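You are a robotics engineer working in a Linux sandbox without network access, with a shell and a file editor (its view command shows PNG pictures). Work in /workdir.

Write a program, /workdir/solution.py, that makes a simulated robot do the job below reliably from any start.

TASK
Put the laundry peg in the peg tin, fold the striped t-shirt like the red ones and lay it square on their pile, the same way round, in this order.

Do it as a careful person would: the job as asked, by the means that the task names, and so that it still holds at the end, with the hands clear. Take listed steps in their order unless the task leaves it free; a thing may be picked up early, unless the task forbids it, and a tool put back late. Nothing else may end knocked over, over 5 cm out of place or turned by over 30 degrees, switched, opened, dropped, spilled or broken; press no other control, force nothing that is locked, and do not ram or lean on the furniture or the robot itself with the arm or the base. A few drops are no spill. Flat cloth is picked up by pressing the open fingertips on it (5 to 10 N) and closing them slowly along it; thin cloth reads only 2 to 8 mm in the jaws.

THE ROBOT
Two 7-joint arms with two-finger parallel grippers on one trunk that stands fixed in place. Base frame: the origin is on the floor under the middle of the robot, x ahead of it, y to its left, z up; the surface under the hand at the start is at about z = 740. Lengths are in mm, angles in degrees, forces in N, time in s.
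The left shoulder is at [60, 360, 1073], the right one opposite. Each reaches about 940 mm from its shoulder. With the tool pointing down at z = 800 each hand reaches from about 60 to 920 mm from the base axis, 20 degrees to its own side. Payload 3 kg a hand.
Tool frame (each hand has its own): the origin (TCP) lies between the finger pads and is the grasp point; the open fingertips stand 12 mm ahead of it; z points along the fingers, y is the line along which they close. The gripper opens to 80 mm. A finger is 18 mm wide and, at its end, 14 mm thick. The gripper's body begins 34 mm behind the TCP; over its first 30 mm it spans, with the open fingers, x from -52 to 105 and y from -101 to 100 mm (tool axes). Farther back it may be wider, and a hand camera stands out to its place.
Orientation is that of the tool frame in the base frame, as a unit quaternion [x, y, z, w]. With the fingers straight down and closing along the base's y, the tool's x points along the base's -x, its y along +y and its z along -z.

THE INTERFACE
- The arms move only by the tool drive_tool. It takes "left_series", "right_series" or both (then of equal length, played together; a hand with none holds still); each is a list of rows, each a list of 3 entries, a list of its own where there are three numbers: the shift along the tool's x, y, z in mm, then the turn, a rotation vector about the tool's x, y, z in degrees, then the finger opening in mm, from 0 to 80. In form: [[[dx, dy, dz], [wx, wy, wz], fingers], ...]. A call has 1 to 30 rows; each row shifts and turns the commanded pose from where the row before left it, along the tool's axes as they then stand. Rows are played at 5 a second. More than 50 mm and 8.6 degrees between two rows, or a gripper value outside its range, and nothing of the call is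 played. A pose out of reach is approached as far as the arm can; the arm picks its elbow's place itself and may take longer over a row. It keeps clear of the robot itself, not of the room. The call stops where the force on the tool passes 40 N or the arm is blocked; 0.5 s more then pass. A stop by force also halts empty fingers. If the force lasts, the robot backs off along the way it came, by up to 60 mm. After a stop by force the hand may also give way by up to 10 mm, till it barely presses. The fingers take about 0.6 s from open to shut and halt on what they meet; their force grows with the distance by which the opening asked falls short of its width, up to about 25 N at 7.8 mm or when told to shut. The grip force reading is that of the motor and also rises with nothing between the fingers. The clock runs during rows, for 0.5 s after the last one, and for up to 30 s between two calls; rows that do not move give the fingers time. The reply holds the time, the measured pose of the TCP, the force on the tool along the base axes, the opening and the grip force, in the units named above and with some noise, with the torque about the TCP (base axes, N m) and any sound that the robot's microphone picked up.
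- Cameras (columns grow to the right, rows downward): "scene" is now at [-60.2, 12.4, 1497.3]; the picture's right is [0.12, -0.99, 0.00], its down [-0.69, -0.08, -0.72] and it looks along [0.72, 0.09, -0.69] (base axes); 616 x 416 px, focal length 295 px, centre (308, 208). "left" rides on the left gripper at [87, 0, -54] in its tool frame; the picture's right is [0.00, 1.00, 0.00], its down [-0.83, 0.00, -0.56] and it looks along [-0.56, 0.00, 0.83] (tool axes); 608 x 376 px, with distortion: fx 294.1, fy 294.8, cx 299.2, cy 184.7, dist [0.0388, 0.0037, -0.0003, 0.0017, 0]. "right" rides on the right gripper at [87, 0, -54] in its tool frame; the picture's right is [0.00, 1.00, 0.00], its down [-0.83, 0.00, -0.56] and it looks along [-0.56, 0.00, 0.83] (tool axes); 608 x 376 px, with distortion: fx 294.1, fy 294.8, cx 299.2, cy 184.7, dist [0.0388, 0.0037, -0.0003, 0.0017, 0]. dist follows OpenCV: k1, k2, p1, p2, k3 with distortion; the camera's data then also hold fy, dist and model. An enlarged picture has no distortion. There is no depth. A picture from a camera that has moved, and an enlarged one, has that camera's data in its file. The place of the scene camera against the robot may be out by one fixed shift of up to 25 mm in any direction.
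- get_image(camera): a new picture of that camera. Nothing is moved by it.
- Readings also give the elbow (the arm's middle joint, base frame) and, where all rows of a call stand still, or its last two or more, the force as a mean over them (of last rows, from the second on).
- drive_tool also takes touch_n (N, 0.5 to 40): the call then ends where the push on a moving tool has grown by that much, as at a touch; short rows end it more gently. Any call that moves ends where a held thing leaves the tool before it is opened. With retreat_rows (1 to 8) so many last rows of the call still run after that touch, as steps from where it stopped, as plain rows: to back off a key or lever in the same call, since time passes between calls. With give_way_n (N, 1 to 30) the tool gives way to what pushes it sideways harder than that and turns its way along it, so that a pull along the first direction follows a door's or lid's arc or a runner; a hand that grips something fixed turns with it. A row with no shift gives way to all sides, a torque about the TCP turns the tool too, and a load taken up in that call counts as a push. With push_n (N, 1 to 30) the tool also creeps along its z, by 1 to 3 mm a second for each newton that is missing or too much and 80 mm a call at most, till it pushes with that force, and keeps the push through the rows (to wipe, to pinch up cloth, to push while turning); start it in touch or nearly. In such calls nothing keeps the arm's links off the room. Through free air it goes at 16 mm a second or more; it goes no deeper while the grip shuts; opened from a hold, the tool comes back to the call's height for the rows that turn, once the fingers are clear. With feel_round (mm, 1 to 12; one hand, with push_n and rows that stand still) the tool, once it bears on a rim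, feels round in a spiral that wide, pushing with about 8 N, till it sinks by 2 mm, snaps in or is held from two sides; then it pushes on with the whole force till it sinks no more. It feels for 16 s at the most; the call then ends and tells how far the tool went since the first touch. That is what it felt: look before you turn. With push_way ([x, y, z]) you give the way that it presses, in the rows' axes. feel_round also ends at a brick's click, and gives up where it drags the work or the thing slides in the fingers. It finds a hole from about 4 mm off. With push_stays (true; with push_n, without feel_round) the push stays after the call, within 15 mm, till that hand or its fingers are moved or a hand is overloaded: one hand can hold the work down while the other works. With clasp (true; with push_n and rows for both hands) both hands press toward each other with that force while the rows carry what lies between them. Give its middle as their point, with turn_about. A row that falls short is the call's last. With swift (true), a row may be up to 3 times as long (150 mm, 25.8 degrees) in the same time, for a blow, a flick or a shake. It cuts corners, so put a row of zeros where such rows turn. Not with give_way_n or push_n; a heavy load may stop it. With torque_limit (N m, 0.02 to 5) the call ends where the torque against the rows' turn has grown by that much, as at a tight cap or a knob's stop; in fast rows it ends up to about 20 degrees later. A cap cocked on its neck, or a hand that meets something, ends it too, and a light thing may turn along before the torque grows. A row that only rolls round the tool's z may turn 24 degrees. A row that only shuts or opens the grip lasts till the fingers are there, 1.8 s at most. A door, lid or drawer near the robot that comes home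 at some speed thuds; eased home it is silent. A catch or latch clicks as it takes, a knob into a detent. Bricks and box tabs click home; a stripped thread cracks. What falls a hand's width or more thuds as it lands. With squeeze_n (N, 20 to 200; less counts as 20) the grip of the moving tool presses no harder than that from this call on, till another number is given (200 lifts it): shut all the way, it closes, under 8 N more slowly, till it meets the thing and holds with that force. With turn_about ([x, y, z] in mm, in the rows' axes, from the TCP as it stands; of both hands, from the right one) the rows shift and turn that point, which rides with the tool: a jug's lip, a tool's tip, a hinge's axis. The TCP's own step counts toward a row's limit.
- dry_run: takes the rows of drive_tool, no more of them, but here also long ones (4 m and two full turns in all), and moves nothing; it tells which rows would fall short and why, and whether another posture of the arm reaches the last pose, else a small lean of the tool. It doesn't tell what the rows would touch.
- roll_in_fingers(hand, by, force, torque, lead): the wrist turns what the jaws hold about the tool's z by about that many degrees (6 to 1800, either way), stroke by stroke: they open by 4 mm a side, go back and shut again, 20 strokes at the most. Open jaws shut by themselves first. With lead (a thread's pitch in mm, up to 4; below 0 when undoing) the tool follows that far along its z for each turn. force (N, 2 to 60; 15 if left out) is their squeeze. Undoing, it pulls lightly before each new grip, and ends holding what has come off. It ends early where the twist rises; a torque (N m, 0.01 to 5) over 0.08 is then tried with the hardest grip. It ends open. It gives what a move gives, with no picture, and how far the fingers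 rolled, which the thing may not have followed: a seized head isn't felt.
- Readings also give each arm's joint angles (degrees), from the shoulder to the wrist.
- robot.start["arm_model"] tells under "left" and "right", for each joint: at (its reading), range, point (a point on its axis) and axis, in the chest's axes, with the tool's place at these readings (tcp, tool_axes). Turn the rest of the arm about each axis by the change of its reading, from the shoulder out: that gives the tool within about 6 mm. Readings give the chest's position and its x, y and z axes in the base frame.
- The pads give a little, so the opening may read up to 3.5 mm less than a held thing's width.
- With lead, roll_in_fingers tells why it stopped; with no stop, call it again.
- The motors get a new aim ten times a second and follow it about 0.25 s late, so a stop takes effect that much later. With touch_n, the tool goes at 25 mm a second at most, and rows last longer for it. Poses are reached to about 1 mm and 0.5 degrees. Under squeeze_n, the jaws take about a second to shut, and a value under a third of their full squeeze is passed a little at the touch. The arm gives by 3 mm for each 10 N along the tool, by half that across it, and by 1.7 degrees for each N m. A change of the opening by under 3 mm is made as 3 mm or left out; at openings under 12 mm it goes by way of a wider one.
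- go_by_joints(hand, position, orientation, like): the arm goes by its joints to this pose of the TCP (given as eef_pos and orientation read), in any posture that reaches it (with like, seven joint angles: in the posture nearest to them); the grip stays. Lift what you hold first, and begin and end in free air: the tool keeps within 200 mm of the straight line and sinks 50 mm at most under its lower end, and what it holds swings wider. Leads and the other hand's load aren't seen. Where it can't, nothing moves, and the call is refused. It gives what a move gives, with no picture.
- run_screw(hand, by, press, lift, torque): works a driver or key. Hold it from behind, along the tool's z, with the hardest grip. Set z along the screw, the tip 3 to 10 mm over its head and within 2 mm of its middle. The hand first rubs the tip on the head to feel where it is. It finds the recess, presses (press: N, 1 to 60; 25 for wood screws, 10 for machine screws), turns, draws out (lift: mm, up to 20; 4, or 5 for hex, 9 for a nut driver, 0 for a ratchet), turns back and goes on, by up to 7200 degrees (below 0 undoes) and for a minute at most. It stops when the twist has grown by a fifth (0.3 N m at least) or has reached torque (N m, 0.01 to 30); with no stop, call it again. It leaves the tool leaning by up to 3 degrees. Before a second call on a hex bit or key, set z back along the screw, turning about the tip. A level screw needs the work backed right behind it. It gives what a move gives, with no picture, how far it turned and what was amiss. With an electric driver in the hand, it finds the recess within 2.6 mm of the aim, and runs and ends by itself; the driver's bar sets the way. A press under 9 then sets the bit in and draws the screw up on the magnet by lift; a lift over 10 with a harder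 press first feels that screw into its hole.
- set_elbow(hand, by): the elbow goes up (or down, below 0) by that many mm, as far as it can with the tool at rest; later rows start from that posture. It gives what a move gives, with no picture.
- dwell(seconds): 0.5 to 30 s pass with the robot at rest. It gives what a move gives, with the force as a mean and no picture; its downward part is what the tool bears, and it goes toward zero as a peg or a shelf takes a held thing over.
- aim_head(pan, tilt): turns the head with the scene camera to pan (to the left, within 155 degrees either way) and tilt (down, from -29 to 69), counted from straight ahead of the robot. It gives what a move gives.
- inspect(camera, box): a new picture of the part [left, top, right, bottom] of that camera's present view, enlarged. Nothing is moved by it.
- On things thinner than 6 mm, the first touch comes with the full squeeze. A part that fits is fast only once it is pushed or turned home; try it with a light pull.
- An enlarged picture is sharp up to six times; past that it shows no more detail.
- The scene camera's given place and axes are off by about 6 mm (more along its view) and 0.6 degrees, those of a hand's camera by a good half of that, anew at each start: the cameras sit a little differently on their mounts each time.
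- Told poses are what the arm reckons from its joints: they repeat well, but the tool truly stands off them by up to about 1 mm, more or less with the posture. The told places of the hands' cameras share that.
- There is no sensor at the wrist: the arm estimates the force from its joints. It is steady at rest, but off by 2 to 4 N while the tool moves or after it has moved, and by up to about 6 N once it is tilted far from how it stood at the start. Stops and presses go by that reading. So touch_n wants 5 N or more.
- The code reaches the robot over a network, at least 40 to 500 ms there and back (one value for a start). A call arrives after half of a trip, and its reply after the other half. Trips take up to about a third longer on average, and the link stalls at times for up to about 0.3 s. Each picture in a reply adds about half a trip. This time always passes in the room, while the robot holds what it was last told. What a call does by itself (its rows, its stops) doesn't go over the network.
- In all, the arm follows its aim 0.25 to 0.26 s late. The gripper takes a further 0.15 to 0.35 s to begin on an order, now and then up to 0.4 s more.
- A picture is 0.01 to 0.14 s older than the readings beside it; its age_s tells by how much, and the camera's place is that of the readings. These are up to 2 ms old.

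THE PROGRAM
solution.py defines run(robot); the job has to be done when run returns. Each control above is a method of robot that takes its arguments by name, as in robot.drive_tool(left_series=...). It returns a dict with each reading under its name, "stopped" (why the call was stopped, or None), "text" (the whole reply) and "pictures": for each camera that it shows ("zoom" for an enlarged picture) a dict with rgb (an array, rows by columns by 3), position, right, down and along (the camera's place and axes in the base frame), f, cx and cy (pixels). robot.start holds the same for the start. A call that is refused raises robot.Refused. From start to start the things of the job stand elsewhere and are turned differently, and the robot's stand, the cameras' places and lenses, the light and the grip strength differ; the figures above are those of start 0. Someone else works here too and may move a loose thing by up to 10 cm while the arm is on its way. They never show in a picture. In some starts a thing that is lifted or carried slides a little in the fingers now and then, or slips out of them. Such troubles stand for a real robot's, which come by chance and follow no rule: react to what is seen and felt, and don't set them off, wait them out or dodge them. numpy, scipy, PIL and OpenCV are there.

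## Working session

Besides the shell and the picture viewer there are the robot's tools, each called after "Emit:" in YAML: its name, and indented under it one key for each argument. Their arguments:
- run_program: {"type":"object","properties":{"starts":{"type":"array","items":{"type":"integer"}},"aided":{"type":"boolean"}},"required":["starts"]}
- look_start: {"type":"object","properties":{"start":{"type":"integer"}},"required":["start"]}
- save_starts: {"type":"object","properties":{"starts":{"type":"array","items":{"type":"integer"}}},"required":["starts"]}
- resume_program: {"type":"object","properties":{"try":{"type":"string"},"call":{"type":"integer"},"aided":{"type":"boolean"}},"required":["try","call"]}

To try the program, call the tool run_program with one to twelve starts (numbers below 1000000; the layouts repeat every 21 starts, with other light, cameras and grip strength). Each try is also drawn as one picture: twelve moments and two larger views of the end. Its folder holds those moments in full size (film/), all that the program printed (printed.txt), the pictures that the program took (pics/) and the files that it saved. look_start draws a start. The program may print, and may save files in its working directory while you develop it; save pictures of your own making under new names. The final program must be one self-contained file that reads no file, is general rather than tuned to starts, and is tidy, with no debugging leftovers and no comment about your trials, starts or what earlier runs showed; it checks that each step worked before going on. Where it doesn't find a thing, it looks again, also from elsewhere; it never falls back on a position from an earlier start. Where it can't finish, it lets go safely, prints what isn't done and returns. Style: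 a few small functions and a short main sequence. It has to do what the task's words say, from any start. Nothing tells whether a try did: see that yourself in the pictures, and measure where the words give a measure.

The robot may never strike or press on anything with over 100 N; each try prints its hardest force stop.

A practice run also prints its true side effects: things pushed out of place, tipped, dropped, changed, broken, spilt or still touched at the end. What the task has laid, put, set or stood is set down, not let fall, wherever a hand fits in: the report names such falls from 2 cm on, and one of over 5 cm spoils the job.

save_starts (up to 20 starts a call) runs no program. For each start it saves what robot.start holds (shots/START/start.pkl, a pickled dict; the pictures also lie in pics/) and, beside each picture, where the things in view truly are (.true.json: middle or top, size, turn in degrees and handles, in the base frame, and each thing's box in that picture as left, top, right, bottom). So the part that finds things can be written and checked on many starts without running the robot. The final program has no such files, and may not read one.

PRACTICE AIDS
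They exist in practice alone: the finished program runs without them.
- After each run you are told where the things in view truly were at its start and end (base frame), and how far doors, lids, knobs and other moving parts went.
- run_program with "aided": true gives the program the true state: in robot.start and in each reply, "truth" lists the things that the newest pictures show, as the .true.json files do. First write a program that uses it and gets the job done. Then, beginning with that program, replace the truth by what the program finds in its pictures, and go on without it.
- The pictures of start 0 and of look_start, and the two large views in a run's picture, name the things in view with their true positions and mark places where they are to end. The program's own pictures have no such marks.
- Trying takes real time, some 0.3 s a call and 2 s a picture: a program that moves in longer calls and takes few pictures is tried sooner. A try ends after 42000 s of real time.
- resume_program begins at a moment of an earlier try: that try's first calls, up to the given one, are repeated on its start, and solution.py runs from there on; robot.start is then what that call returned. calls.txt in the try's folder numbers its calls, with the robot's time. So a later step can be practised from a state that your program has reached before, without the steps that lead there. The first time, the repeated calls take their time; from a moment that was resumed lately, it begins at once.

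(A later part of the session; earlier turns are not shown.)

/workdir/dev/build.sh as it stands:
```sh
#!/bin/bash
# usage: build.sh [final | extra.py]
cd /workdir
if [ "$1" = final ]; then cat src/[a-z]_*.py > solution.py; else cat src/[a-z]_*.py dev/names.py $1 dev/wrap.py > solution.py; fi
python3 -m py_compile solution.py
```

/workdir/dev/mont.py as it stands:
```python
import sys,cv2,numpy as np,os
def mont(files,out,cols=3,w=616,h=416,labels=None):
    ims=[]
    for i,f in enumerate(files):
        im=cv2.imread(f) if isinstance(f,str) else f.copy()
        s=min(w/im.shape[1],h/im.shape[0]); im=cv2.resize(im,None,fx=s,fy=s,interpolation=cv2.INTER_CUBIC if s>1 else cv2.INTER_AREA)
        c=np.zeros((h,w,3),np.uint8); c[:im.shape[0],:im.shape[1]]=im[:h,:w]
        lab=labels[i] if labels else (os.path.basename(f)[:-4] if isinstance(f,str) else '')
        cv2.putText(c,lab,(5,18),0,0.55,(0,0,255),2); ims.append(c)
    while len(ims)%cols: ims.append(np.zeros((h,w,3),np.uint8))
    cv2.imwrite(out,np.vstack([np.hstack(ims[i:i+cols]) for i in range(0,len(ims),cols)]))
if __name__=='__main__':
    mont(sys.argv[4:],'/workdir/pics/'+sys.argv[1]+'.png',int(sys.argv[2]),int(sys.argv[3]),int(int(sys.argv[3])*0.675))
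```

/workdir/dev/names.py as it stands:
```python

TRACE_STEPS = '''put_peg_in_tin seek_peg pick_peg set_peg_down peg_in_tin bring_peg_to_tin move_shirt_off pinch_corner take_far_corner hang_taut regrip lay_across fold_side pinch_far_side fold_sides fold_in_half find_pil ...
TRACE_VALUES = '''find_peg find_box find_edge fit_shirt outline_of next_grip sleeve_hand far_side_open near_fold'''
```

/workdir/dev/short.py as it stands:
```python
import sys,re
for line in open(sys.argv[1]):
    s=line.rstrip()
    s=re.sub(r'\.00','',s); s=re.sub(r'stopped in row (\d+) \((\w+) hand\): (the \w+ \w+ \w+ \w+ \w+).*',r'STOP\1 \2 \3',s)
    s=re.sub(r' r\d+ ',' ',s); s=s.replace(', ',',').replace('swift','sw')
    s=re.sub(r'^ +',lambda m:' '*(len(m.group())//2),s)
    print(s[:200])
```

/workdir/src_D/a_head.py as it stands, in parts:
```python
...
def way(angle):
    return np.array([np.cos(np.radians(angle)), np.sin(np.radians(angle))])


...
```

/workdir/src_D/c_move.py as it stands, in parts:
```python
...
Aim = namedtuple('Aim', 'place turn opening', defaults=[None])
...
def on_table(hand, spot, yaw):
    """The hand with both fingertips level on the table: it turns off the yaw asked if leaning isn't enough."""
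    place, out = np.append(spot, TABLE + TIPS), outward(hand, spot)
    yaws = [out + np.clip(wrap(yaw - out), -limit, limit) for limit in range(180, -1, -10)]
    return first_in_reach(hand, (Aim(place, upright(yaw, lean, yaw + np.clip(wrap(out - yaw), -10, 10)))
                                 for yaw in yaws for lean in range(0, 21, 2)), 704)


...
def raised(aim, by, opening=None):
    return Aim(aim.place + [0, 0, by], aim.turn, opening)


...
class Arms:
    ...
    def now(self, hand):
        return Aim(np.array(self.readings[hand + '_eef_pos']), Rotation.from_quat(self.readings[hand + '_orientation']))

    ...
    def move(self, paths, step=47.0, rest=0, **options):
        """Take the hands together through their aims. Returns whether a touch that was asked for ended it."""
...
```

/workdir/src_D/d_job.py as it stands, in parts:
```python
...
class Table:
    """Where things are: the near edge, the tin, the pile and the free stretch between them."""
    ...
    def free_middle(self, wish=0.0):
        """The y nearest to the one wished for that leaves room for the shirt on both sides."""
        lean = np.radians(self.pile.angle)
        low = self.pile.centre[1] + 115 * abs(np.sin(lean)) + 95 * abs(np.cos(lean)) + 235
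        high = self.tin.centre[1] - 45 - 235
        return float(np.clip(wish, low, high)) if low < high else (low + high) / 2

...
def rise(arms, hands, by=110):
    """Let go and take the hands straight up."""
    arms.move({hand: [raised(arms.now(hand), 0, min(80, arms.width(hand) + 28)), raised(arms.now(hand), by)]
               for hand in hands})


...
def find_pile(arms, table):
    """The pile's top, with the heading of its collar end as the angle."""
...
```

Emit:
run_program:
  starts: [0,1,2,3,5,6,7,8,10,11]
  aided: true

```text
start 0: the program ran to its end; ended at 2 s after 2 calls; force stops 0; side effects: none; picture: runs/012_start0/film.png
truly, at the start (base frame, mm): laundry peg middle [622.0, -131.0, 748.0], turned -34.0 degrees; tin top [740.0, 400.0, 744.0], turned 0.0 degrees; striped t-shirt middle [801.0, 102.0, 762.0], its own corners (two of the hem, then the upper outer ends) [[752.0, 74.0, 743.0], [804.0, 108.0, 742.0], [839.0, 43.0, 741.0], [747.0, 212.0, 742.0]], the middle of its top edge [843.0, 141.0, 742.0], 22% lying open; folded red t-shirt middle [763.0, -341.0, 771.0], turned -64.0 degrees; folded red t-shirt middle [760.0, -341.0, 750.0], turned -67.0 degrees; peg tin middle [740.0, 400.0, 757.0], turned 0.0 degrees
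truly, at the end (base frame, mm): laundry peg middle [622.0, -131.0, 748.0], turned -34.0 degrees; tin top [740.0, 400.0, 744.0], turned 0.0 degrees; striped t-shirt middle [801.0, 102.0, 762.0], its own corners (two of the hem, then the upper outer ends) [[752.0, 74.0, 743.0], [804.0, 108.0, 742.0], [839.0, 43.0, 741.0], [747.0, 212.0, 742.0]], the middle of its top edge [843.0, 141.0, 742.0], 22% lying open
[]
Traceback (most recent call last):
  File "solution.py", line 1050, in run
    try: (globals().get('dev_run') or _run)(robot)
         ~~~~~~~~~~~~~~~~~~~~~~~~~~~~~~~~~~^^^^^^^
  File "solution.py", line 992, in dev_run
    (pile_test if _N < 2 else hands_test)(arms)
    ~~~~~~~~~~~~~~~~~~~~~~~~~~~~~~~~~~~~~^^^^^^
  File "solution.py", line 967, in pile_test
    c = np.array(r[0][0][:2], float)
                 ~^^^
IndexError: list index out of range

sim time 1.9

start 1: the program ran to its end; ended at 2 s after 2 calls; force stops 0; side effects: none; picture: runs/012_start1/film.png
truly, at the start (base frame, mm): laundry peg middle [690.0, -282.0, 748.0], turned -3.0 degrees; tin top [740.0, 250.0, 744.0], turned 0.0 degrees; striped t-shirt middle [721.0, -50.0, 762.0], its own corners (two of the hem, then the upper outer ends) [[670.0, -72.0, 743.0], [725.0, -44.0, 742.0], [752.0, -112.0, 741.0], [679.0, 66.0, 742.0]], the middle of its top edge [767.0, -15.0, 742.0], 22% lying open; peg tin middle [740.0, 250.0, 757.0], turned 0.0 degrees; folded red t-shirt middle [835.0, -435.0, 771.0], turned -78.0 degrees; folded red t-shirt middle [834.0, -426.0, 750.0], turned -80.0 degrees
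truly, at the end (base frame, mm): laundry peg middle [690.0, -282.0, 748.0], turned -3.0 degrees; tin top [740.0, 250.0, 744.0], turned 0.0 degrees; striped t-shirt middle [721.0, -50.0, 762.0], its own corners (two of the hem, then the upper outer ends) [[670.0, -72.0, 743.0], [725.0, -44.0, 742.0], [752.0, -112.0, 741.0], [679.0, 66.0, 742.0]], the middle of its top edge [767.0, -15.0, 742.0], 22% lying open
[]
Traceback (most recent call last):
  File "solution.py", line 1050, in run
    try: (globals().get('dev_run') or _run)(robot)
         ~~~~~~~~~~~~~~~~~~~~~~~~~~~~~~~~~~^^^^^^^
  File "solution.py", line 992, in dev_run
    (pile_test if _N < 2 else hands_test)(arms)
    ~~~~~~~~~~~~~~~~~~~~~~~~~~~~~~~~~~~~~^^^^^^
  File "solution.py", line 967, in pile_test
    c = np.array(r[0][0][:2], float)
                 ~^^^
IndexError: list index out of range

sim time 1.8

start 2: the program ran to its end; ended at 45 s after 22 calls; force stops 2, the hardest at 50 N; side effects: none; picture: runs/012_start2/film.png
truly, at the start (base frame, mm): laundry peg middle [671.0, -228.0, 748.0], turned -78.0 degrees; tin top [740.0, 250.0, 744.0], turned 0.0 degrees; striped t-shirt middle [708.0, -57.0, 762.0], its own corners (two of the hem, then the upper outer ends) [[653.0, -63.0, 743.0], [714.0, -53.0, 742.0], [720.0, -126.0, 741.0], [703.0, 66.0, 742.0]], the middle of its top edge [763.0, -39.0, 742.0], 22% lying open; peg tin middle [740.0, 250.0, 757.0], turned 0.0 degrees; folded red t-shirt middle [773.0, -421.0, 771.0], turned -74.0 degrees; folded red t-shirt middle [771.0, -413.0, 750.0], turned -77.0 degrees
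truly, at the end (base frame, mm): laundry peg middle [671.0, -228.0, 748.0], turned -78.0 degrees; tin top [740.0, 250.0, 744.0], turned 0.0 degrees; striped t-shirt middle [708.0, -57.0, 762.0], its own corners (two of the hem, then the upper outer ends) [[653.0, -63.0, 743.0], [714.0, -53.0, 742.0], [720.0, -126.0, 741.0], [703.0, 66.0, 742.0]], the middle of its top edge [763.0, -39.0, 742.0], 22% lying open; peg tin middle [740.0, 250.0, 757.0], turned 0.0 degrees
(30, -20, 30) (90, 30, 90) 220 l:0mm/0d r:1mm/0d | l:4mm/1d r:3mm/2d
(30, -20, 30) (60, 30, 60) 220 l:1mm/0d r:2mm/0d | l:1mm/0d r:1mm/0d
(30, -20, 30) (45, 30, 45) 220 l:1mm/0d r:1mm/0d | l:0mm/0d r:1mm/0d
(30, -20, 30) (180, 20, 90) 220 l:0mm/0d r:1mm/1d | l:0mm/0d r:1mm/0d
(30, -20, 30) (225, 20, 45) 220 l:0mm/0d r:1mm/0d | l:0mm/0d r:2mm/1d
(30, -20, 30) (180, 0, 0) trouble stopped in row 8 (left hand): the force on the tool passed its limit at 50 N (the readings l:25mm/3d r:19mm/7d
(30, -20, 30) (135, 25, 135) trouble stopped in row 7 (right hand): the force on the tool passed its limit at 43 N (the reading l:16mm/3d r:48mm/4d
(30, -20, 30) (90, 15, 90) 220 l:2mm/1d r:2mm/0d | l:10mm/3d r:5mm/4d
sim time 45.0

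start 3: the program ran to its end; ended at 52 s after 24 calls; force stops 0; side effects: none; picture: runs/012_start3/film.png
truly, at the start (base frame, mm): laundry peg middle [604.0, -82.0, 748.0], turned 130.0 degrees; tin top [740.0, 350.0, 744.0], turned 0.0 degrees; striped t-shirt middle [737.0, 79.0, 762.0], its own corners (two of the hem, then the upper outer ends) [[695.0, 44.0, 743.0], [740.0, 86.0, 742.0], [785.0, 28.0, 741.0], [665.0, 179.0, 742.0]], the middle of its top edge [773.0, 125.0, 742.0], 22% lying open; peg tin middle [740.0, 350.0, 757.0], turned 0.0 degrees
truly, at the end (base frame, mm): laundry peg middle [604.0, -82.0, 748.0], turned 130.0 degrees; tin top [740.0, 350.0, 744.0], turned 0.0 degrees; striped t-shirt middle [737.0, 79.0, 762.0], its own corners (two of the hem, then the upper outer ends) [[695.0, 44.0, 743.0], [740.0, 86.0, 742.0], [785.0, 28.0, 741.0], [665.0, 179.0, 742.0]], the middle of its top edge [773.0, 125.0, 742.0], 22% lying open; peg tin middle [740.0, 350.0, 757.0], turned 0.0 degrees
(-30, -20, -30) (90, 30, 90) 220 l:1mm/0d r:0mm/0d | l:1mm/0d r:1mm/0d
(-30, -20, -30) (60, 30, 60) 220 l:1mm/0d r:1mm/0d | l:1mm/0d r:1mm/0d
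(-30, -20, -30) (45, 30, 45) 220 l:1mm/1d r:1mm/1d | l:1mm/0d r:2mm/0d
(-30, -20, -30) (180, 20, 90) 220 l:1mm/0d r:1mm/0d | l:1mm/1d r:1mm/0d
(-30, -20, -30) (225, 20, 45) 220 l:1mm/0d r:0mm/0d | l:1mm/0d r:1mm/0d
(-30, -20, -30) (180, 0, 0) 220 l:1mm/0d r:1mm/1d | l:0mm/0d r:74mm/0d
(-30, -20, -30) (135, 25, 135) 220 l:0mm/1d r:0mm/1d | l:1mm/0d r:76mm/0d
(-30, -20, -30) (90, 15, 90) 220 l:1mm/1d r:1mm/0d | l:1mm/0d r:1mm/0d
sim time 51.7

start 5: the program ran to its end; ended at 51 s after 24 calls; force stops 0; side effects: none; picture: runs/012_start5/film.png
truly, at the start (base frame, mm): laundry peg middle [833.0, -294.0, 748.0], turned 168.0 degrees; tin top [790.0, 200.0, 744.0], turned 0.0 degrees; striped t-shirt middle [782.0, -70.0, 762.0], its own corners (two of the hem, then the upper outer ends) [[728.0, -84.0, 743.0], [787.0, -65.0, 742.0], [804.0, -136.0, 741.0], [758.0, 51.0, 742.0]], the middle of its top edge [833.0, -43.0, 742.0], 22% lying open; peg tin middle [790.0, 200.0, 757.0], turned 0.0 degrees; folded red t-shirt middle [788.0, -536.0, 771.0], turned -81.0 degrees; folded red t-shirt middle [788.0, -527.0, 750.0], turned -83.0 degrees
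truly, at the end (base frame, mm): laundry peg middle [833.0, -294.0, 748.0], turned 168.0 degrees; tin top [790.0, 200.0, 744.0], turned 0.0 degrees; striped t-shirt middle [782.0, -70.0, 762.0], its own corners (two of the hem, then the upper outer ends) [[728.0, -84.0, 743.0], [787.0, -65.0, 742.0], [804.0, -136.0, 741.0], [758.0, 51.0, 742.0]], the middle of its top edge [833.0, -43.0, 742.0], 22% lying open; peg tin middle [790.0, 200.0, 757.0], turned 0.0 degrees
(0, -20, 0) (90, 30, 90) 220 l:1mm/0d r:1mm/0d | l:1mm/0d r:1mm/0d
(0, -20, 0) (60, 30, 60) 220 l:1mm/0d r:2mm/0d | l:1mm/0d r:2mm/0d
(0, -20, 0) (45, 30, 45) 220 l:1mm/0d r:1mm/0d | l:1mm/0d r:2mm/0d
(0, -20, 0) (180, 20, 90) 220 l:1mm/0d r:1mm/0d | l:0mm/0d r:2mm/0d
(0, -20, 0) (225, 20, 45) 220 l:1mm/0d r:1mm/0d | l:1mm/0d r:1mm/0d
(0, -20, 0) (180, 0, 0) 220 l:0mm/0d r:1mm/0d | l:1mm/0d r:26mm/0d
(0, -20, 0) (135, 25, 135) 220 l:1mm/0d r:1mm/0d | l:12mm/4d r:34mm/4d
(0, -20, 0) (90, 15, 90) 220 l:1mm/0d r:1mm/0d | l:5mm/2d r:2mm/2d
sim time 50.9

start 6: the program ran to its end; ended at 51 s after 23 calls; force stops 1, the hardest at 43 N; side effects: none; picture: runs/012_start6/film.png
truly, at the start (base frame, mm): laundry peg middle [717.0, -52.0, 748.0], turned 0.0 degrees; tin top [790.0, 400.0, 744.0], turned 0.0 degrees; striped t-shirt middle [731.0, 33.0, 763.0], its own corners (two of the hem, then the upper outer ends) [[673.0, 31.0, 742.0], [737.0, 36.0, 742.0], [735.0, -38.0, 751.0], [736.0, 156.0, 741.0]], the middle of its top edge [787.0, 46.0, 742.0], 22% lying open; peg tin middle [790.0, 400.0, 757.0], turned 0.0 degrees; folded red t-shirt middle [754.0, -358.0, 771.0], turned -104.0 degrees; folded red t-shirt middle [752.0, -356.0, 750.0], turned -107.0 degrees
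truly, at the end (base frame, mm): tin top [790.0, 400.0, 744.0], turned 0.0 degrees; striped t-shirt middle [731.0, 33.0, 763.0], its own corners (two of the hem, then the upper outer ends) [[673.0, 31.0, 742.0], [737.0, 36.0, 742.0], [735.0, -38.0, 751.0], [736.0, 156.0, 741.0]], the middle of its top edge [787.0, 46.0, 742.0], 22% lying open; peg tin middle [790.0, 400.0, 757.0], turned 0.0 degrees
(0, -8, 0) (90, 30, 90) 220 l:1mm/0d r:1mm/0d | l:0mm/1d r:2mm/0d
(0, -8, 0) (60, 30, 60) 220 l:0mm/0d r:2mm/0d | l:1mm/0d r:2mm/0d
(0, -8, 0) (45, 30, 45) 220 l:1mm/1d r:1mm/0d | l:1mm/0d r:0mm/0d
(0, -8, 0) (180, 20, 90) 220 l:1mm/0d r:1mm/0d | l:0mm/0d r:1mm/0d
(0, -8, 0) (225, 20, 45) 220 l:1mm/0d r:0mm/0d | l:0mm/0d r:1mm/0d
(0, -8, 0) (180, 0, 0) 220 l:1mm/0d r:1mm/0d | l:1mm/0d r:67mm/0d
(0, -8, 0) (135, 25, 135) trouble stopped in row 7 (left hand): the force on the tool passed its limit at 43 N (the readings l:19mm/5d r:48mm/4d
(0, -8, 0) (90, 15, 90) 220 l:2mm/2d r:6mm/1d | l:0mm/0d r:19mm/0d
sim time 50.8

start 7: the program ran to its end; ended at 47 s after 22 calls; force stops 2, the hardest at 47 N; side effects: none; picture: runs/012_start7/film.png
truly, at the start (base frame, mm): laundry peg middle [664.0, -202.0, 748.0], turned -179.0 degrees; tin top [740.0, 350.0, 744.0], turned 0.0 degrees; striped t-shirt middle [735.0, 8.0, 762.0], its own corners (two of the hem, then the upper outer ends) [[693.0, -28.0, 743.0], [737.0, 15.0, 742.0], [784.0, -41.0, 741.0], [659.0, 106.0, 741.0]], the middle of its top edge [768.0, 55.0, 742.0], 22% lying open; peg tin middle [740.0, 350.0, 757.0], turned 0.0 degrees; folded red t-shirt middle [741.0, -358.0, 771.0], turned -84.0 degrees; folded red t-shirt middle [741.0, -352.0, 750.0], turned -87.0 degrees
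truly, at the end (base frame, mm): laundry peg middle [664.0, -202.0, 748.0], turned -179.0 degrees; tin top [740.0, 350.0, 744.0], turned 0.0 degrees; striped t-shirt middle [735.0, 8.0, 762.0], its own corners (two of the hem, then the upper outer ends) [[693.0, -28.0, 743.0], [737.0, 15.0, 742.0], [784.0, -41.0, 741.0], [659.0, 106.0, 741.0]], the middle of its top edge [768.0, 55.0, 742.0], 22% lying open; peg tin middle [740.0, 350.0, 757.0], turned 0.0 degrees; folded red t-shirt middle [741.0, -352.0, 750.0], turned -87.0 degrees; folded red t-shirt middle [741.0, -358.0, 771.0], turned -84.0 degrees
(30, -20, 30) (90, 30, 90) 150 l:1mm/0d r:1mm/0d | l:5mm/2d r:2mm/2d
(30, -20, 30) (60, 30, 60) 150 l:1mm/0d r:1mm/1d | l:1mm/0d r:1mm/1d
(30, -20, 30) (45, 30, 45) 150 l:1mm/1d r:1mm/0d | l:1mm/0d r:2mm/0d
(30, -20, 30) (180, 20, 90) 150 l:0mm/1d r:1mm/0d | l:1mm/0d r:1mm/0d
(30, -20, 30) (225, 20, 45) 150 l:1mm/0d r:1mm/1d | l:1mm/0d r:2mm/0d
(30, -20, 30) (180, 0, 0) trouble stopped in row 8 (left hand): the force on the tool passed its limit at 47 N (the readings l:23mm/3d r:23mm/7d
(30, -20, 30) (135, 25, 135) trouble stopped in row 8 (right hand): the force on the tool passed its limit at 47 N (the reading l:19mm/4d r:29mm/6d
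(30, -20, 30) (90, 15, 90) 150 l:1mm/1d r:3mm/1d | l:11mm/3d r:5mm/4d
sim time 47.1

start 8: the program ran to its end; ended at 46 s after 24 calls; force stops 0; side effects: none; picture: runs/012_start8/film.png
truly, at the start (base frame, mm): laundry peg middle [830.0, -319.0, 748.0], turned -166.0 degrees; tin top [740.0, 150.0, 744.0], turned 0.0 degrees; striped t-shirt middle [753.0, -155.0, 762.0], its own corners (two of the hem, then the upper outer ends) [[704.0, -183.0, 743.0], [756.0, -149.0, 742.0], [790.0, -214.0, 741.0], [699.0, -44.0, 742.0]], the middle of its top edge [795.0, -117.0, 742.0], 22% lying open; peg tin middle [740.0, 150.0, 757.0], turned 0.0 degrees
truly, at the end (base frame, mm): laundry peg middle [830.0, -319.0, 748.0], turned -166.0 degrees; tin top [740.0, 150.0, 744.0], turned 0.0 degrees; striped t-shirt middle [753.0, -155.0, 762.0], its own corners (two of the hem, then the upper outer ends) [[704.0, -183.0, 743.0], [756.0, -149.0, 742.0], [790.0, -214.0, 741.0], [699.0, -44.0, 742.0]], the middle of its top edge [795.0, -117.0, 742.0], 22% lying open; peg tin middle [740.0, 150.0, 757.0], turned 0.0 degrees
(-30, -20, -30) (90, 30, 90) 150 l:1mm/0d r:0mm/0d | l:1mm/0d r:0mm/0d
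(-30, -20, -30) (60, 30, 60) 150 l:1mm/0d r:1mm/0d | l:1mm/0d r:1mm/0d
(-30, -20, -30) (45, 30, 45) 150 l:1mm/1d r:1mm/0d | l:1mm/0d r:1mm/0d
(-30, -20, -30) (180, 20, 90) 150 l:1mm/0d r:1mm/0d | l:1mm/0d r:1mm/0d
(-30, -20, -30) (225, 20, 45) 150 l:1mm/0d r:0mm/0d | l:1mm/0d r:2mm/0d
(-30, -20, -30) (180, 0, 0) 150 l:1mm/0d r:1mm/0d | l:1mm/0d r:75mm/0d
(-30, -20, -30) (135, 25, 135) 150 l:0mm/0d r:1mm/0d | l:1mm/0d r:77mm/0d
(-30, -20, -30) (90, 15, 90) 150 l:1mm/0d r:0mm/0d | l:0mm/0d r:1mm/0d
sim time 45.7

start 10: the program ran to its end; ended at 48 s after 24 calls; force stops 0; side effects: none; picture: runs/012_start10/film.png
truly, at the start (base frame, mm): laundry peg middle [578.0, -136.0, 748.0], turned 104.0 degrees; tin top [740.0, 300.0, 744.0], turned 0.0 degrees; striped t-shirt middle [762.0, -1.0, 762.0], its own corners (two of the hem, then the upper outer ends) [[725.0, -42.0, 743.0], [763.0, 6.0, 742.0], [817.0, -44.0, 741.0], [675.0, 87.0, 742.0]], the middle of its top edge [790.0, 50.0, 742.0], 22% lying open; peg tin middle [740.0, 300.0, 757.0], turned 0.0 degrees
truly, at the end (base frame, mm): laundry peg middle [578.0, -136.0, 748.0], turned 104.0 degrees; tin top [740.0, 300.0, 744.0], turned 0.0 degrees; striped t-shirt middle [762.0, -1.0, 762.0], its own corners (two of the hem, then the upper outer ends) [[725.0, -42.0, 743.0], [763.0, 6.0, 742.0], [817.0, -44.0, 741.0], [675.0, 87.0, 742.0]], the middle of its top edge [790.0, 50.0, 742.0], 22% lying open; peg tin middle [740.0, 300.0, 757.0], turned 0.0 degrees
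(0, -20, 0) (90, 30, 90) 150 l:1mm/0d r:0mm/0d | l:1mm/0d r:1mm/0d
(0, -20, 0) (60, 30, 60) 150 l:1mm/0d r:2mm/0d | l:0mm/0d r:2mm/0d
(0, -20, 0) (45, 30, 45) 150 l:0mm/0d r:1mm/0d | l:1mm/0d r:1mm/0d
(0, -20, 0) (180, 20, 90) 150 l:0mm/0d r:1mm/1d | l:1mm/0d r:1mm/0d
(0, -20, 0) (225, 20, 45) 150 l:1mm/0d r:1mm/0d | l:1mm/0d r:1mm/0d
(0, -20, 0) (180, 0, 0) 150 l:1mm/0d r:1mm/1d | l:9mm/3d r:5mm/3d
(0, -20, 0) (135, 25, 135) 150 l:0mm/0d r:1mm/0d | l:17mm/5d r:24mm/6d
(0, -20, 0) (90, 15, 90) 150 l:0mm/0d r:1mm/0d | l:5mm/1d r:3mm/2d
sim time 48.1

start 11: the program ran to its end; ended at 48 s after 24 calls; force stops 0; side effects: none; picture: runs/012_start11/film.png
truly, at the start (base frame, mm): laundry peg middle [726.0, -218.0, 748.0], turned 22.0 degrees; tin top [740.0, 350.0, 744.0], turned 0.0 degrees; striped t-shirt middle [686.0, 9.0, 762.0], its own corners (two of the hem, then the upper outer ends) [[643.0, -27.0, 743.0], [688.0, 16.0, 742.0], [734.0, -41.0, 741.0], [612.0, 108.0, 742.0]], the middle of its top edge [720.0, 56.0, 742.0], 22% lying open; peg tin middle [740.0, 350.0, 757.0], turned 0.0 degrees
truly, at the end (base frame, mm): tin top [740.0, 350.0, 744.0], turned 0.0 degrees; striped t-shirt middle [686.0, 9.0, 762.0], its own corners (two of the hem, then the upper outer ends) [[643.0, -27.0, 743.0], [688.0, 16.0, 742.0], [734.0, -41.0, 741.0], [612.0, 108.0, 742.0]], the middle of its top edge [720.0, 56.0, 742.0], 22% lying open; peg tin middle [740.0, 350.0, 757.0], turned 0.0 degrees; folded red t-shirt middle [757.0, -389.0, 750.0], turned -112.0 degrees; folded red t-shirt middle [759.0, -395.0, 771.0], turned -109.0 degrees
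(0, -8, 0) (90, 30, 90) 150 l:0mm/0d r:1mm/0d | l:1mm/0d r:1mm/0d
(0, -8, 0) (60, 30, 60) 150 l:0mm/0d r:2mm/0d | l:1mm/0d r:1mm/0d
(0, -8, 0) (45, 30, 45) 150 l:1mm/0d r:1mm/0d | l:1mm/0d r:1mm/0d
(0, -8, 0) (180, 20, 90) 150 l:1mm/1d r:1mm/0d | l:1mm/0d r:2mm/0d
(0, -8, 0) (225, 20, 45) 150 l:1mm/0d r:1mm/0d | l:1mm/0d r:1mm/0d
(0, -8, 0) (180, 0, 0) 150 l:0mm/0d r:1mm/0d | l:1mm/1d r:65mm/0d
(0, -8, 0) (135, 25, 135) 150 l:1mm/0d r:1mm/0d | l:19mm/5d r:47mm/4d
(0, -8, 0) (90, 15, 90) 150 l:0mm/0d r:0mm/0d | l:6mm/2d r:3mm/2d
sim time 48.0
```

```bash
cd /workdir && python3 - <<'E'
import json,glob
for s in range(21):
    fs=glob.glob(f'shots/{s}/pics/*.true.json')+glob.glob(f'shots/{s}/*.true.json')
    seen={}
    for f in fs:
        d=json.load(open(f))
        for t in (d if isinstance(d,list) else d.get('things',[])):
            if 'red' in t['name'] or t['name']=='peg tin': seen[(t['name'],tuple(t.get('centre',t.get('middle',[]))))]=t
    print(s,[(k[1],v.get('yaw_deg',v.get('turn'))) for k,v in seen.items()])
print(list(seen.values())[:2])
E
cat runs/012_start0/log.txt | head
```

```text
0 [((763.0, -341.0, 771.0), None), ((760.0, -341.0, 750.0), None), ((740.0, 400.0, 757.0), None)]
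1 [((740.0, 250.0, 757.0), None), ((835.0, -435.0, 771.0), None), ((834.0, -426.0, 750.0), None)]
2 [((740.0, 250.0, 757.0), None), ((773.0, -421.0, 771.0), None), ((771.0, -413.0, 750.0), None)]
3 [((740.0, 350.0, 757.0), None)]
4 [((688.0, -373.0, 771.0), None), ((686.0, -371.0, 750.0), None), ((740.0, 350.0, 757.0), None)]
5 [((790.0, 200.0, 757.0), None), ((788.0, -536.0, 771.0), None), ((788.0, -527.0, 750.0), None)]
6 [((790.0, 400.0, 757.0), None), ((754.0, -358.0, 771.0), None), ((752.0, -356.0, 750.0), None)]
7 [((740.0, 350.0, 757.0), None), ((741.0, -358.0, 771.0), None), ((741.0, -352.0, 750.0), None)]
8 [((740.0, 150.0, 757.0), None)]
9 [((740.0, 250.0, 757.0), None)]
10 [((740.0, 300.0, 757.0), None)]
11 [((740.0, 350.0, 757.0), None)]
12 []
13 [((740.0, 350.0, 757.0), None), ((813.0, -328.0, 771.0), None), ((812.0, -320.0, 750.0), None)]
14 [((740.0, 350.0, 757.0), None)]
15 [((798.0, -439.0, 771.0), None), ((797.0, -430.0, 750.0), None), ((740.0, 300.0, 757.0), None)]
16 [((740.0, 350.0, 757.0), None), ((777.0, -353.0, 771.0), None), ((775.0, -344.0, 750.0), None)]
17 [((740.0, 250.0, 757.0), None), ((784.0, -502.0, 771.0), None), ((782.0, -493.0, 750.0), None)]
18 [((806.0, -240.0, 757.0), None), ((430.0, -761.0, 771.0), None), ((435.0, -753.0, 750.0), None)]
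19 [((712.0, -268.0, 771.0), None), ((711.0, -266.0, 750.0), None), ((740.0, 400.0, 757.0), None)]
20 [((740.0, 250.0, 757.0), None), ((725.0, -481.0, 771.0), None), ((724.0, -475.0, 750.0), None)]
[{'name': 'peg tin', 'centre': [740.0, 250.0, 757.0], 'size': [125.0, 85.0, 35.0], 'yaw': 0.0, 'tilt': 0, 'foot_top_z': [740.0, 775.0], 'box': [283, 148, 349, 231]}, {'name': 'folded red t-shirt', 'centre': [725.0, -481.0, 771.0], 'size': [189.0, 229.0, 21.0], 'yaw': -110.0, 'tilt': 0, 'foot_top_z': [761.0, 782.0]}]
#1 t1.9 r10 swift L[379, 520, 1100] F[1, 1, 2] w79.9 g0 R[380, -520, 1100] F[-1, 3, 2] w79.9 g0 
  truth (801.00,102.00,762.00) ((752.00,74.00,743.00),(804.00,108.00,742.00),(839.00,43.00,741.00),(747.00,212.00,742.00)) neck (843.00,141.00,742.00) open 0.22 top 805.00 {c:((812.00,7.00,756.00),(904.00,142.00,750.00),(735.00,213.00,745.00),(692.00,75.00,755.00))}
Traceback (most recent call last):
  File "solution.py", line 1050, in run
    try: (globals().get('dev_run') or _run)(robot)
         ~~~~~~~~~~~~~~~~~~~~~~~~~~~~~~~~~~^^^^^^^
  File "solution.py", line 992, in dev_run
    (pile_test if _N < 2 else hands_test)(arms)
    ~~~~~~~~~~~~~~~~~~~~~~~~~~~~~~~~~~~~~^^^^^^
  File "solution.py", line 967, in pile_test
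```

```bash
cd /workdir && cat > dev/e5.py <<'E'

import os
_N = int(os.getcwd().split('start')[-1].split('_')[0]) if 'start' in os.getcwd() else 0
def dev_run(robot):
    arms = Arms(robot); table = Table(arms); table.middle = table.free_middle()
    pile = table.pile = find_pile(arms, table); c = pile.centre; print('pile', np.round(np.hstack(pile)))
    if _N in (0, 2):
        push = 8 if _N == 0 else 20
        a = on_table('right', c, pile.angle); arms.move({'right': [raised(a, 150, 80), raised(a, 52)]})
        arms.move({'right': [arms.now('right')] * 8}, push_n=push); n = arms.now('right'); print('z', n.place, arms.readings['right_contact_force'])
        arms.move({'right': Aim(n.place + [-30, 0, 0], n.turn)}, step=15, push_n=push); print(arms.now('right').place, arms.readings['right_contact_force'])
    else:
        a = on_table('right', c + 140 * way(pile.angle - 90), pile.angle + 90); arms.move({'right': [raised(a, 150, 80), raised(a, 8)]})
        n = arms.now('right')
        arms.move({'right': Aim(n.place + np.append(65 * way(pile.angle + 90), 0), n.turn)}, step=10, touch_n=15); print(arms.now('right').place - n.place, arms.readings['right_contact_force'])
    rise(arms, ['right']); print('pile', np.round(np.hstack(find_pile(arms, table))))
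E
dev/build.sh dev/e5.py
```

```text
(no output)
```

Emit:
run_program:
  starts: [0,2,7]
  aided: true

```text
start 0: the program ran to its end; ended at 17 s after 12 calls; force stops 0; side effects: none; picture: runs/013_start0/film.png
truly, at the start (base frame, mm): laundry peg middle [622.0, -131.0, 748.0], turned -34.0 degrees; tin top [740.0, 400.0, 744.0], turned 0.0 degrees; striped t-shirt middle [801.0, 102.0, 762.0], its own corners (two of the hem, then the upper outer ends) [[752.0, 74.0, 743.0], [804.0, 108.0, 742.0], [839.0, 43.0, 741.0], [747.0, 212.0, 742.0]], the middle of its top edge [843.0, 141.0, 742.0], 22% lying open; folded red t-shirt middle [763.0, -341.0, 771.0], turned -64.0 degrees; folded red t-shirt middle [760.0, -341.0, 750.0], turned -67.0 degrees; peg tin middle [740.0, 400.0, 757.0], turned 0.0 degrees
truly, at the end (base frame, mm): laundry peg middle [622.0, -131.0, 748.0], turned -34.0 degrees; tin top [740.0, 400.0, 744.0], turned 0.0 degrees; striped t-shirt middle [801.0, 102.0, 762.0], its own corners (two of the hem, then the upper outer ends) [[752.0, 74.0, 743.0], [804.0, 108.0, 742.0], [839.0, 43.0, 741.0], [747.0, 212.0, 742.0]], the middle of its top edge [843.0, 141.0, 742.0], 22% lying open; folded red t-shirt middle [748.0, -341.0, 771.0], turned -65.0 degrees; folded red t-shirt middle [746.0, -341.0, 750.0], turned -67.0 degrees; peg tin middle [740.0, 400.0, 757.0], turned 0.0 degrees
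pile [ 753. -342.  223.  182.   27.]
z [ 751.1 -342.7  790.7] [-0.8, 1.8, 5.3]
[ 721.9 -342.7  789.4] [3.3, 3.8, 5.9]
pile [ 738. -342.  221.  181.   26.]
sim time 16.9

start 2: the program ran to its end; ended at 16 s after 12 calls; force stops 0; side effects: none; picture: runs/013_start2/film.png
truly, at the start (base frame, mm): laundry peg middle [671.0, -228.0, 748.0], turned -78.0 degrees; tin top [740.0, 250.0, 744.0], turned 0.0 degrees; striped t-shirt middle [708.0, -57.0, 762.0], its own corners (two of the hem, then the upper outer ends) [[653.0, -63.0, 743.0], [714.0, -53.0, 742.0], [720.0, -126.0, 741.0], [703.0, 66.0, 742.0]], the middle of its top edge [763.0, -39.0, 742.0], 22% lying open; peg tin middle [740.0, 250.0, 757.0], turned 0.0 degrees; folded red t-shirt middle [773.0, -421.0, 771.0], turned -74.0 degrees; folded red t-shirt middle [771.0, -413.0, 750.0], turned -77.0 degrees
truly, at the end (base frame, mm): laundry peg middle [671.0, -228.0, 748.0], turned -78.0 degrees; tin top [740.0, 250.0, 744.0], turned 0.0 degrees; striped t-shirt middle [708.0, -57.0, 762.0], its own corners (two of the hem, then the upper outer ends) [[653.0, -63.0, 743.0], [714.0, -53.0, 742.0], [720.0, -126.0, 741.0], [703.0, 66.0, 742.0]], the middle of its top edge [763.0, -39.0, 742.0], 22% lying open; folded red t-shirt middle [744.0, -421.0, 771.0], turned -74.0 degrees; folded red t-shirt middle [743.0, -413.0, 750.0], turned -77.0 degrees; peg tin middle [740.0, 250.0, 757.0], turned 0.0 degrees
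pile [ 770. -422.  218.  176.   17.]
z [ 771.1 -420.9  787. ] [-5.7, 3.1, 19.1]
[ 746.  -420.7  786.9] [10.2, 0.2, 15.8]
pile [ 742. -424.  216.  175.   16.]
sim time 16.3

start 7: the program ran to its end; ended at 17 s after 11 calls; force stops 0; side effects: none; picture: runs/013_start7/film.png
truly, at the start (base frame, mm): laundry peg middle [664.0, -202.0, 748.0], turned -179.0 degrees; tin top [740.0, 350.0, 744.0], turned 0.0 degrees; striped t-shirt middle [735.0, 8.0, 762.0], its own corners (two of the hem, then the upper outer ends) [[693.0, -28.0, 743.0], [737.0, 15.0, 742.0], [784.0, -41.0, 741.0], [659.0, 106.0, 741.0]], the middle of its top edge [768.0, 55.0, 742.0], 22% lying open; peg tin middle [740.0, 350.0, 757.0], turned 0.0 degrees; folded red t-shirt middle [741.0, -358.0, 771.0], turned -84.0 degrees; folded red t-shirt middle [741.0, -352.0, 750.0], turned -87.0 degrees
truly, at the end (base frame, mm): laundry peg middle [664.0, -202.0, 748.0], turned -179.0 degrees; tin top [740.0, 350.0, 744.0], turned 0.0 degrees; striped t-shirt middle [735.0, 8.0, 762.0], its own corners (two of the hem, then the upper outer ends) [[693.0, -28.0, 743.0], [737.0, 15.0, 742.0], [784.0, -41.0, 741.0], [659.0, 106.0, 741.0]], the middle of its top edge [768.0, 55.0, 742.0], 22% lying open; folded red t-shirt middle [734.0, -324.0, 771.0], turned -82.0 degrees; folded red t-shirt middle [734.0, -322.0, 750.0], turned -84.0 degrees; peg tin middle [740.0, 350.0, 757.0], turned 0.0 degrees
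pile [ 734. -354.  220.  180.    6.]
[-6.  65.7 -0.5] [-0.9, -0.7, 0.8]
pile [ 727. -320.  220.  180.    8.]
sim time 17.3
```

```bash
cd /workdir && for s in 0 1 2 5 8 9 15; do echo "== $s"; python3 dev/short.py runs/010_start$s/log.txt | grep -v "truth\|view" | awk '/> pinch_corner/{p=1} p' | grep -B5 -m3 "^ *! *\(hang_taut\|take_far\|pinch_corner\|regrip\)" | cut -c1-150; done
```

```text
== 0
 #34 t59.3 push_n R[676,19,756] F[0,2,7] w5.0 g7
> fold_sides . .
 > hang_taut . .
  #35 t62.2 L[671,173,1215] F[-1,1,-2] w2.5 g20 R[670,-122,1214] F[-1,2,1] w4.7 g6
  #36 t65.0 touch_n L[670,218,1214] F[0,0,1] w2.5 g20 R[670,-168,1214] F[-1,1,1] w0.0 g20 STOP6 right the held thing left the tool
  !  hang_taut STOP6 right the held thing left the tool
== 1
  #56 t97.1 sw L[686,-22,764] F[-1,1,0] w31.8 g0
  #57 t103.8 push_n L[686,-22,756] F[-1,-1,8] w4.8 g7
 > hang_taut . .
  #58 t106.7 L[664,122,1212] F[-2,-2,-1] w4.0 g4 R[664,-184,1215] F[0,-2,0] w1.8 g30
  #59 t109.0 touch_n L[665,164,1212] F[1,0,-2] w0.0 g24 R[664,-228,1215] F[0,-1,1] w1.8 g30 STOP5 left the held thing left the tool
  !  hang_taut STOP5 left the held thing left the tool
== 2
 #118 t239.9 push_n L[716,136,755] F[-2,-3,8] w4.8 g5
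> fold_sides . .
 > hang_taut . .
  #119 t243.4 L[677,199,1211] F[-1,-2,0] w4.4 g4 R[676,-245,1215] F[0,1,-2] w2.0 g29
  #120 t246.7 touch_n L[676,258,1215] F[-1,-2,0] w0.0 g22 R[675,-303,1215] F[0,1,-2] w2.0 g29 STOP6 left the held thing left the tool
  !  hang_taut STOP6 left the held thing left the tool
== 5
  #65 t116.8 sw L[854,12,829] F[1,2,0] w28.0 g0 R[770,-324,827] F[0,-1,0] w28.0 g0
  #66 t117.9 push_n L[854,12,826] F[0,1,0] w28.0 g0 R[770,-324,821] F[0,-1,0] w28.0 g0
 < pinch_far_side {l:[160.0,358.0],r:[137.0,18.0]}
 > hang_taut . .
  #67 t120.6 L[724,91,1214] F[0,0,0] w0.0 g30 R[724,-250,1215] F[0,-1,-1] w0.0 g29
  !  hang_taut it slipped out of the fingers
== 8
  #84 t149.3 sw L[595,-184,762] F[-1,-1,0] w32.4 g0
  #85 t155.9 push_n L[597,-185,755] F[-1,-1,7] w5.2 g6
 > hang_taut . .
  #86 t158.8 L[672,19,1211] F[1,-2,0] w5.0 g5 R[670,-278,1214] F[0,-2,1] w4.2 g5
  #87 t161.7 touch_n L[672,65,1213] F[-2,-1,0] w0.0 g24 R[670,-324,1215] F[-2,0,1] w4.2 g5 STOP6 right the force on the tool changed
  !  hang_taut it slipped out of the fingers
--
#92 t173.3 sw L[469,320,1020] F[-1,-1,1] w80.0 g0 R[657,-129,1199] F[-1,0,-1] w80.0 g0
> pinch_corner . . .
 #94 t174.4 sw L[471,320,1020] F[-1,-1,1] w80.0 g0
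 #95 t176.5 sw R[644,-55,776] F[-2,0,4] w35.6 g0
 #96 t180.4 push_n R[644,-56,767] F[0,0,6] w0.0 g24
 !  pinch_corner it slipped out of the fingers
== 9
 #47 t80.4 push_n L[720,-41,756] F[-2,-2,6] w5.5 g6
> fold_sides . .
 > hang_taut . .
  #48 t83.4 L[676,113,1211] F[0,-1,1] w4.8 g3 R[675,-180,1215] F[-2,0,-2] w2.2 g30
  #49 t86.0 touch_n L[676,163,1212] F[0,-1,-1] w0.0 g24 R[675,-229,1215] F[-1,0,-2] w2.2 g30 STOP6 left the held thing left the tool
  !  hang_taut STOP6 left the held thing left the tool
--
 #63 t116.9 sw L[662,-162,763] F[-2,-1,-2] w32.2 g0
 #64 t123.7 push_n L[664,-162,757] F[-2,-2,7] w6.7 g10
> fold_sides . .
 > hang_taut . .
  #65 t127.1 L[673,100,1212] F[-1,-1,-1] w0.0 g24 R[675,-168,1214] F[0,0,-2] w4.1 g27 STOP12 left the held thing left the tool
  !  hang_taut STOP12 left the held thing left the tool
== 15
 #40 t56.1 sw R[662,8,773] F[0,1,1] w36.1 g0
 #41 t63.2 push_n R[663,7,762] F[-2,-2,7] w3.6 g4
< pinch_corner (right,[660.5,7.3])
> take_far_corner . . right
 #42 t66.2 sw L[470,450,1020] F[0,0,0] w80.0 g0 R[657,59,1297] F[-2,-2,1] w0.0 g26 STOP10 right the held thing left the tool
 !  take_far_corner STOP10 right the held thing left the tool
--
  #91 t189.9 sw L[786,197,760] F[-1,1,0] w28.1 g0 R[770,-144,762] F[-1,1,0] w28.1 g0
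  #92 t192.4 push_n L[773,196,754] F[1,0,6] w0.8 g2 R[756,-144,755] F[-2,1,7] w2.3 g32
 < pinch_far_side {l:[160.0,358.0],r:[137.0,18.0]}
 > hang_taut . .
  #93 t195.2 L[673,169,1212] F[0,0,-1] w0.3 g0 R[671,-169,1212] F[-1,-1,-2] w2.3 g33
  !  hang_taut it slipped out of the fingers
```

```bash
cd /workdir && python3 dev/mont.py m1 6 330 runs/010_start1/v1[234]_*.png runs/010_start2/v1[234]_*.png runs/010_start4/v1[234]_*.png runs/010_start5/v1[234]_*.png runs/010_start8/v1[234]_*.png runs/010_start10/v09_*.png runs/010_start10/v1[01]_*.png; python3 dev/short.py runs/010_start2/log.txt | sed -n '/> pinch_corner/,/#50/p' | cut -c1-200 | head -30
```

```text
> pinch_corner . . .
 #39 t51.7 sw L[470,426,1019] F[-1,-2,0] w79.6 g0
 #40 t54.7 sw R[698,50,772] F[0,1,1] w36.4 g0
 #41 t57.3 push_n R[698,49,763] F[1,-2,6] w2.8 g30
< pinch_corner (right,[696.7,48.4])
> take_far_corner . . right
 #42 t59.8 sw L[470,428,1020] F[-1,-1,-1] w79.6 g0 R[660,36,1297] F[0,0,-1] w2.4 g29
 #43 t63.6 R[661,-292,884] F[-2,2,0] w2.2 g29
 #44 t65.6 sw L[662,41,1012] F[-2,0,-1] w79.6 g0
  truth (652,-177,769) ((666,-264,741),(736,-39,742),(617,-14,741),(663,-300,741)) neck (621,-134,744) open 0.29 top 879 {c:((632,-343,752),(650,-349,792),(737,-36,752),(612,6,746))}
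  view v13_take_far_corner
 #46 t67.5 sw L[624,-9,763] F[-1,-1,-2] w32.4 g0
 #47 t74.0 push_n L[625,-10,755] F[-1,-2,7] w4.6 g6
> fold_sides . .
 > hang_taut . .
  #48 t77.6 L[676,132,1211] F[-1,-1,0] w4.4 g5 R[676,-177,1216] F[0,1,-2] w2.2 g29
  #49 t81.0 touch_n L[675,194,1213] F[-3,-3,-1] w4.2 g5 R[676,-237,1216] F[0,2,-2] w2.2 g28 STOP8 right the force on the tool changed
   truth (678,-73,1125) ((698,-268,1028),(697,3,968),(675,191,1194),(669,-255,1029)) neck (676,-9,1057) open 0.14 top 1208 {c:((658,-264,1129),(707,-264,1029),(674,210,1199),(674,210,1199))}
   view v14_hang_taut
 < hang_taut Hang(span 430 mis 0.36 [[241,310],[-141,157]] depth 236 front False)
 < next_grip (right,[208.1,236.6],[-8.1,17.4])
 > regrip . . Hang(span 430 mis 0.36 [[241,310],[-141,157]] depth 236 front False) right [208.1,236.6] [-8.1,17.4]
  #51 t84.7 L[792,181,827] F[-1,-3,0] w4.2 g5 R[794,-226,827] F[-2,2,-1] w2.2 g29
  #52 t86.2 L[793,181,886] F[-3,-2,-1] w32.2 g0
  #53 t87.8 sw L[636,-3,1013] F[-2,0,0] w80.0 g0
   truth (740,-86,752) ((670,-264,742),(603,15,743),(798,152,742),(650,-270,755)) neck (682,-12,746) open 0.45 top 818 {c:((655,-278,762),(786,-258,782),(799,166,749),(603,16,754))}
   view v15_regrip
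  #55 t89.7 sw L[624,6,761] F[-2,-1,0] w31.6 g0
  #56 t96.2 push_n L[624,5,755] F[-1,-1,7] w2.6 g5
 > hang_taut . .
```

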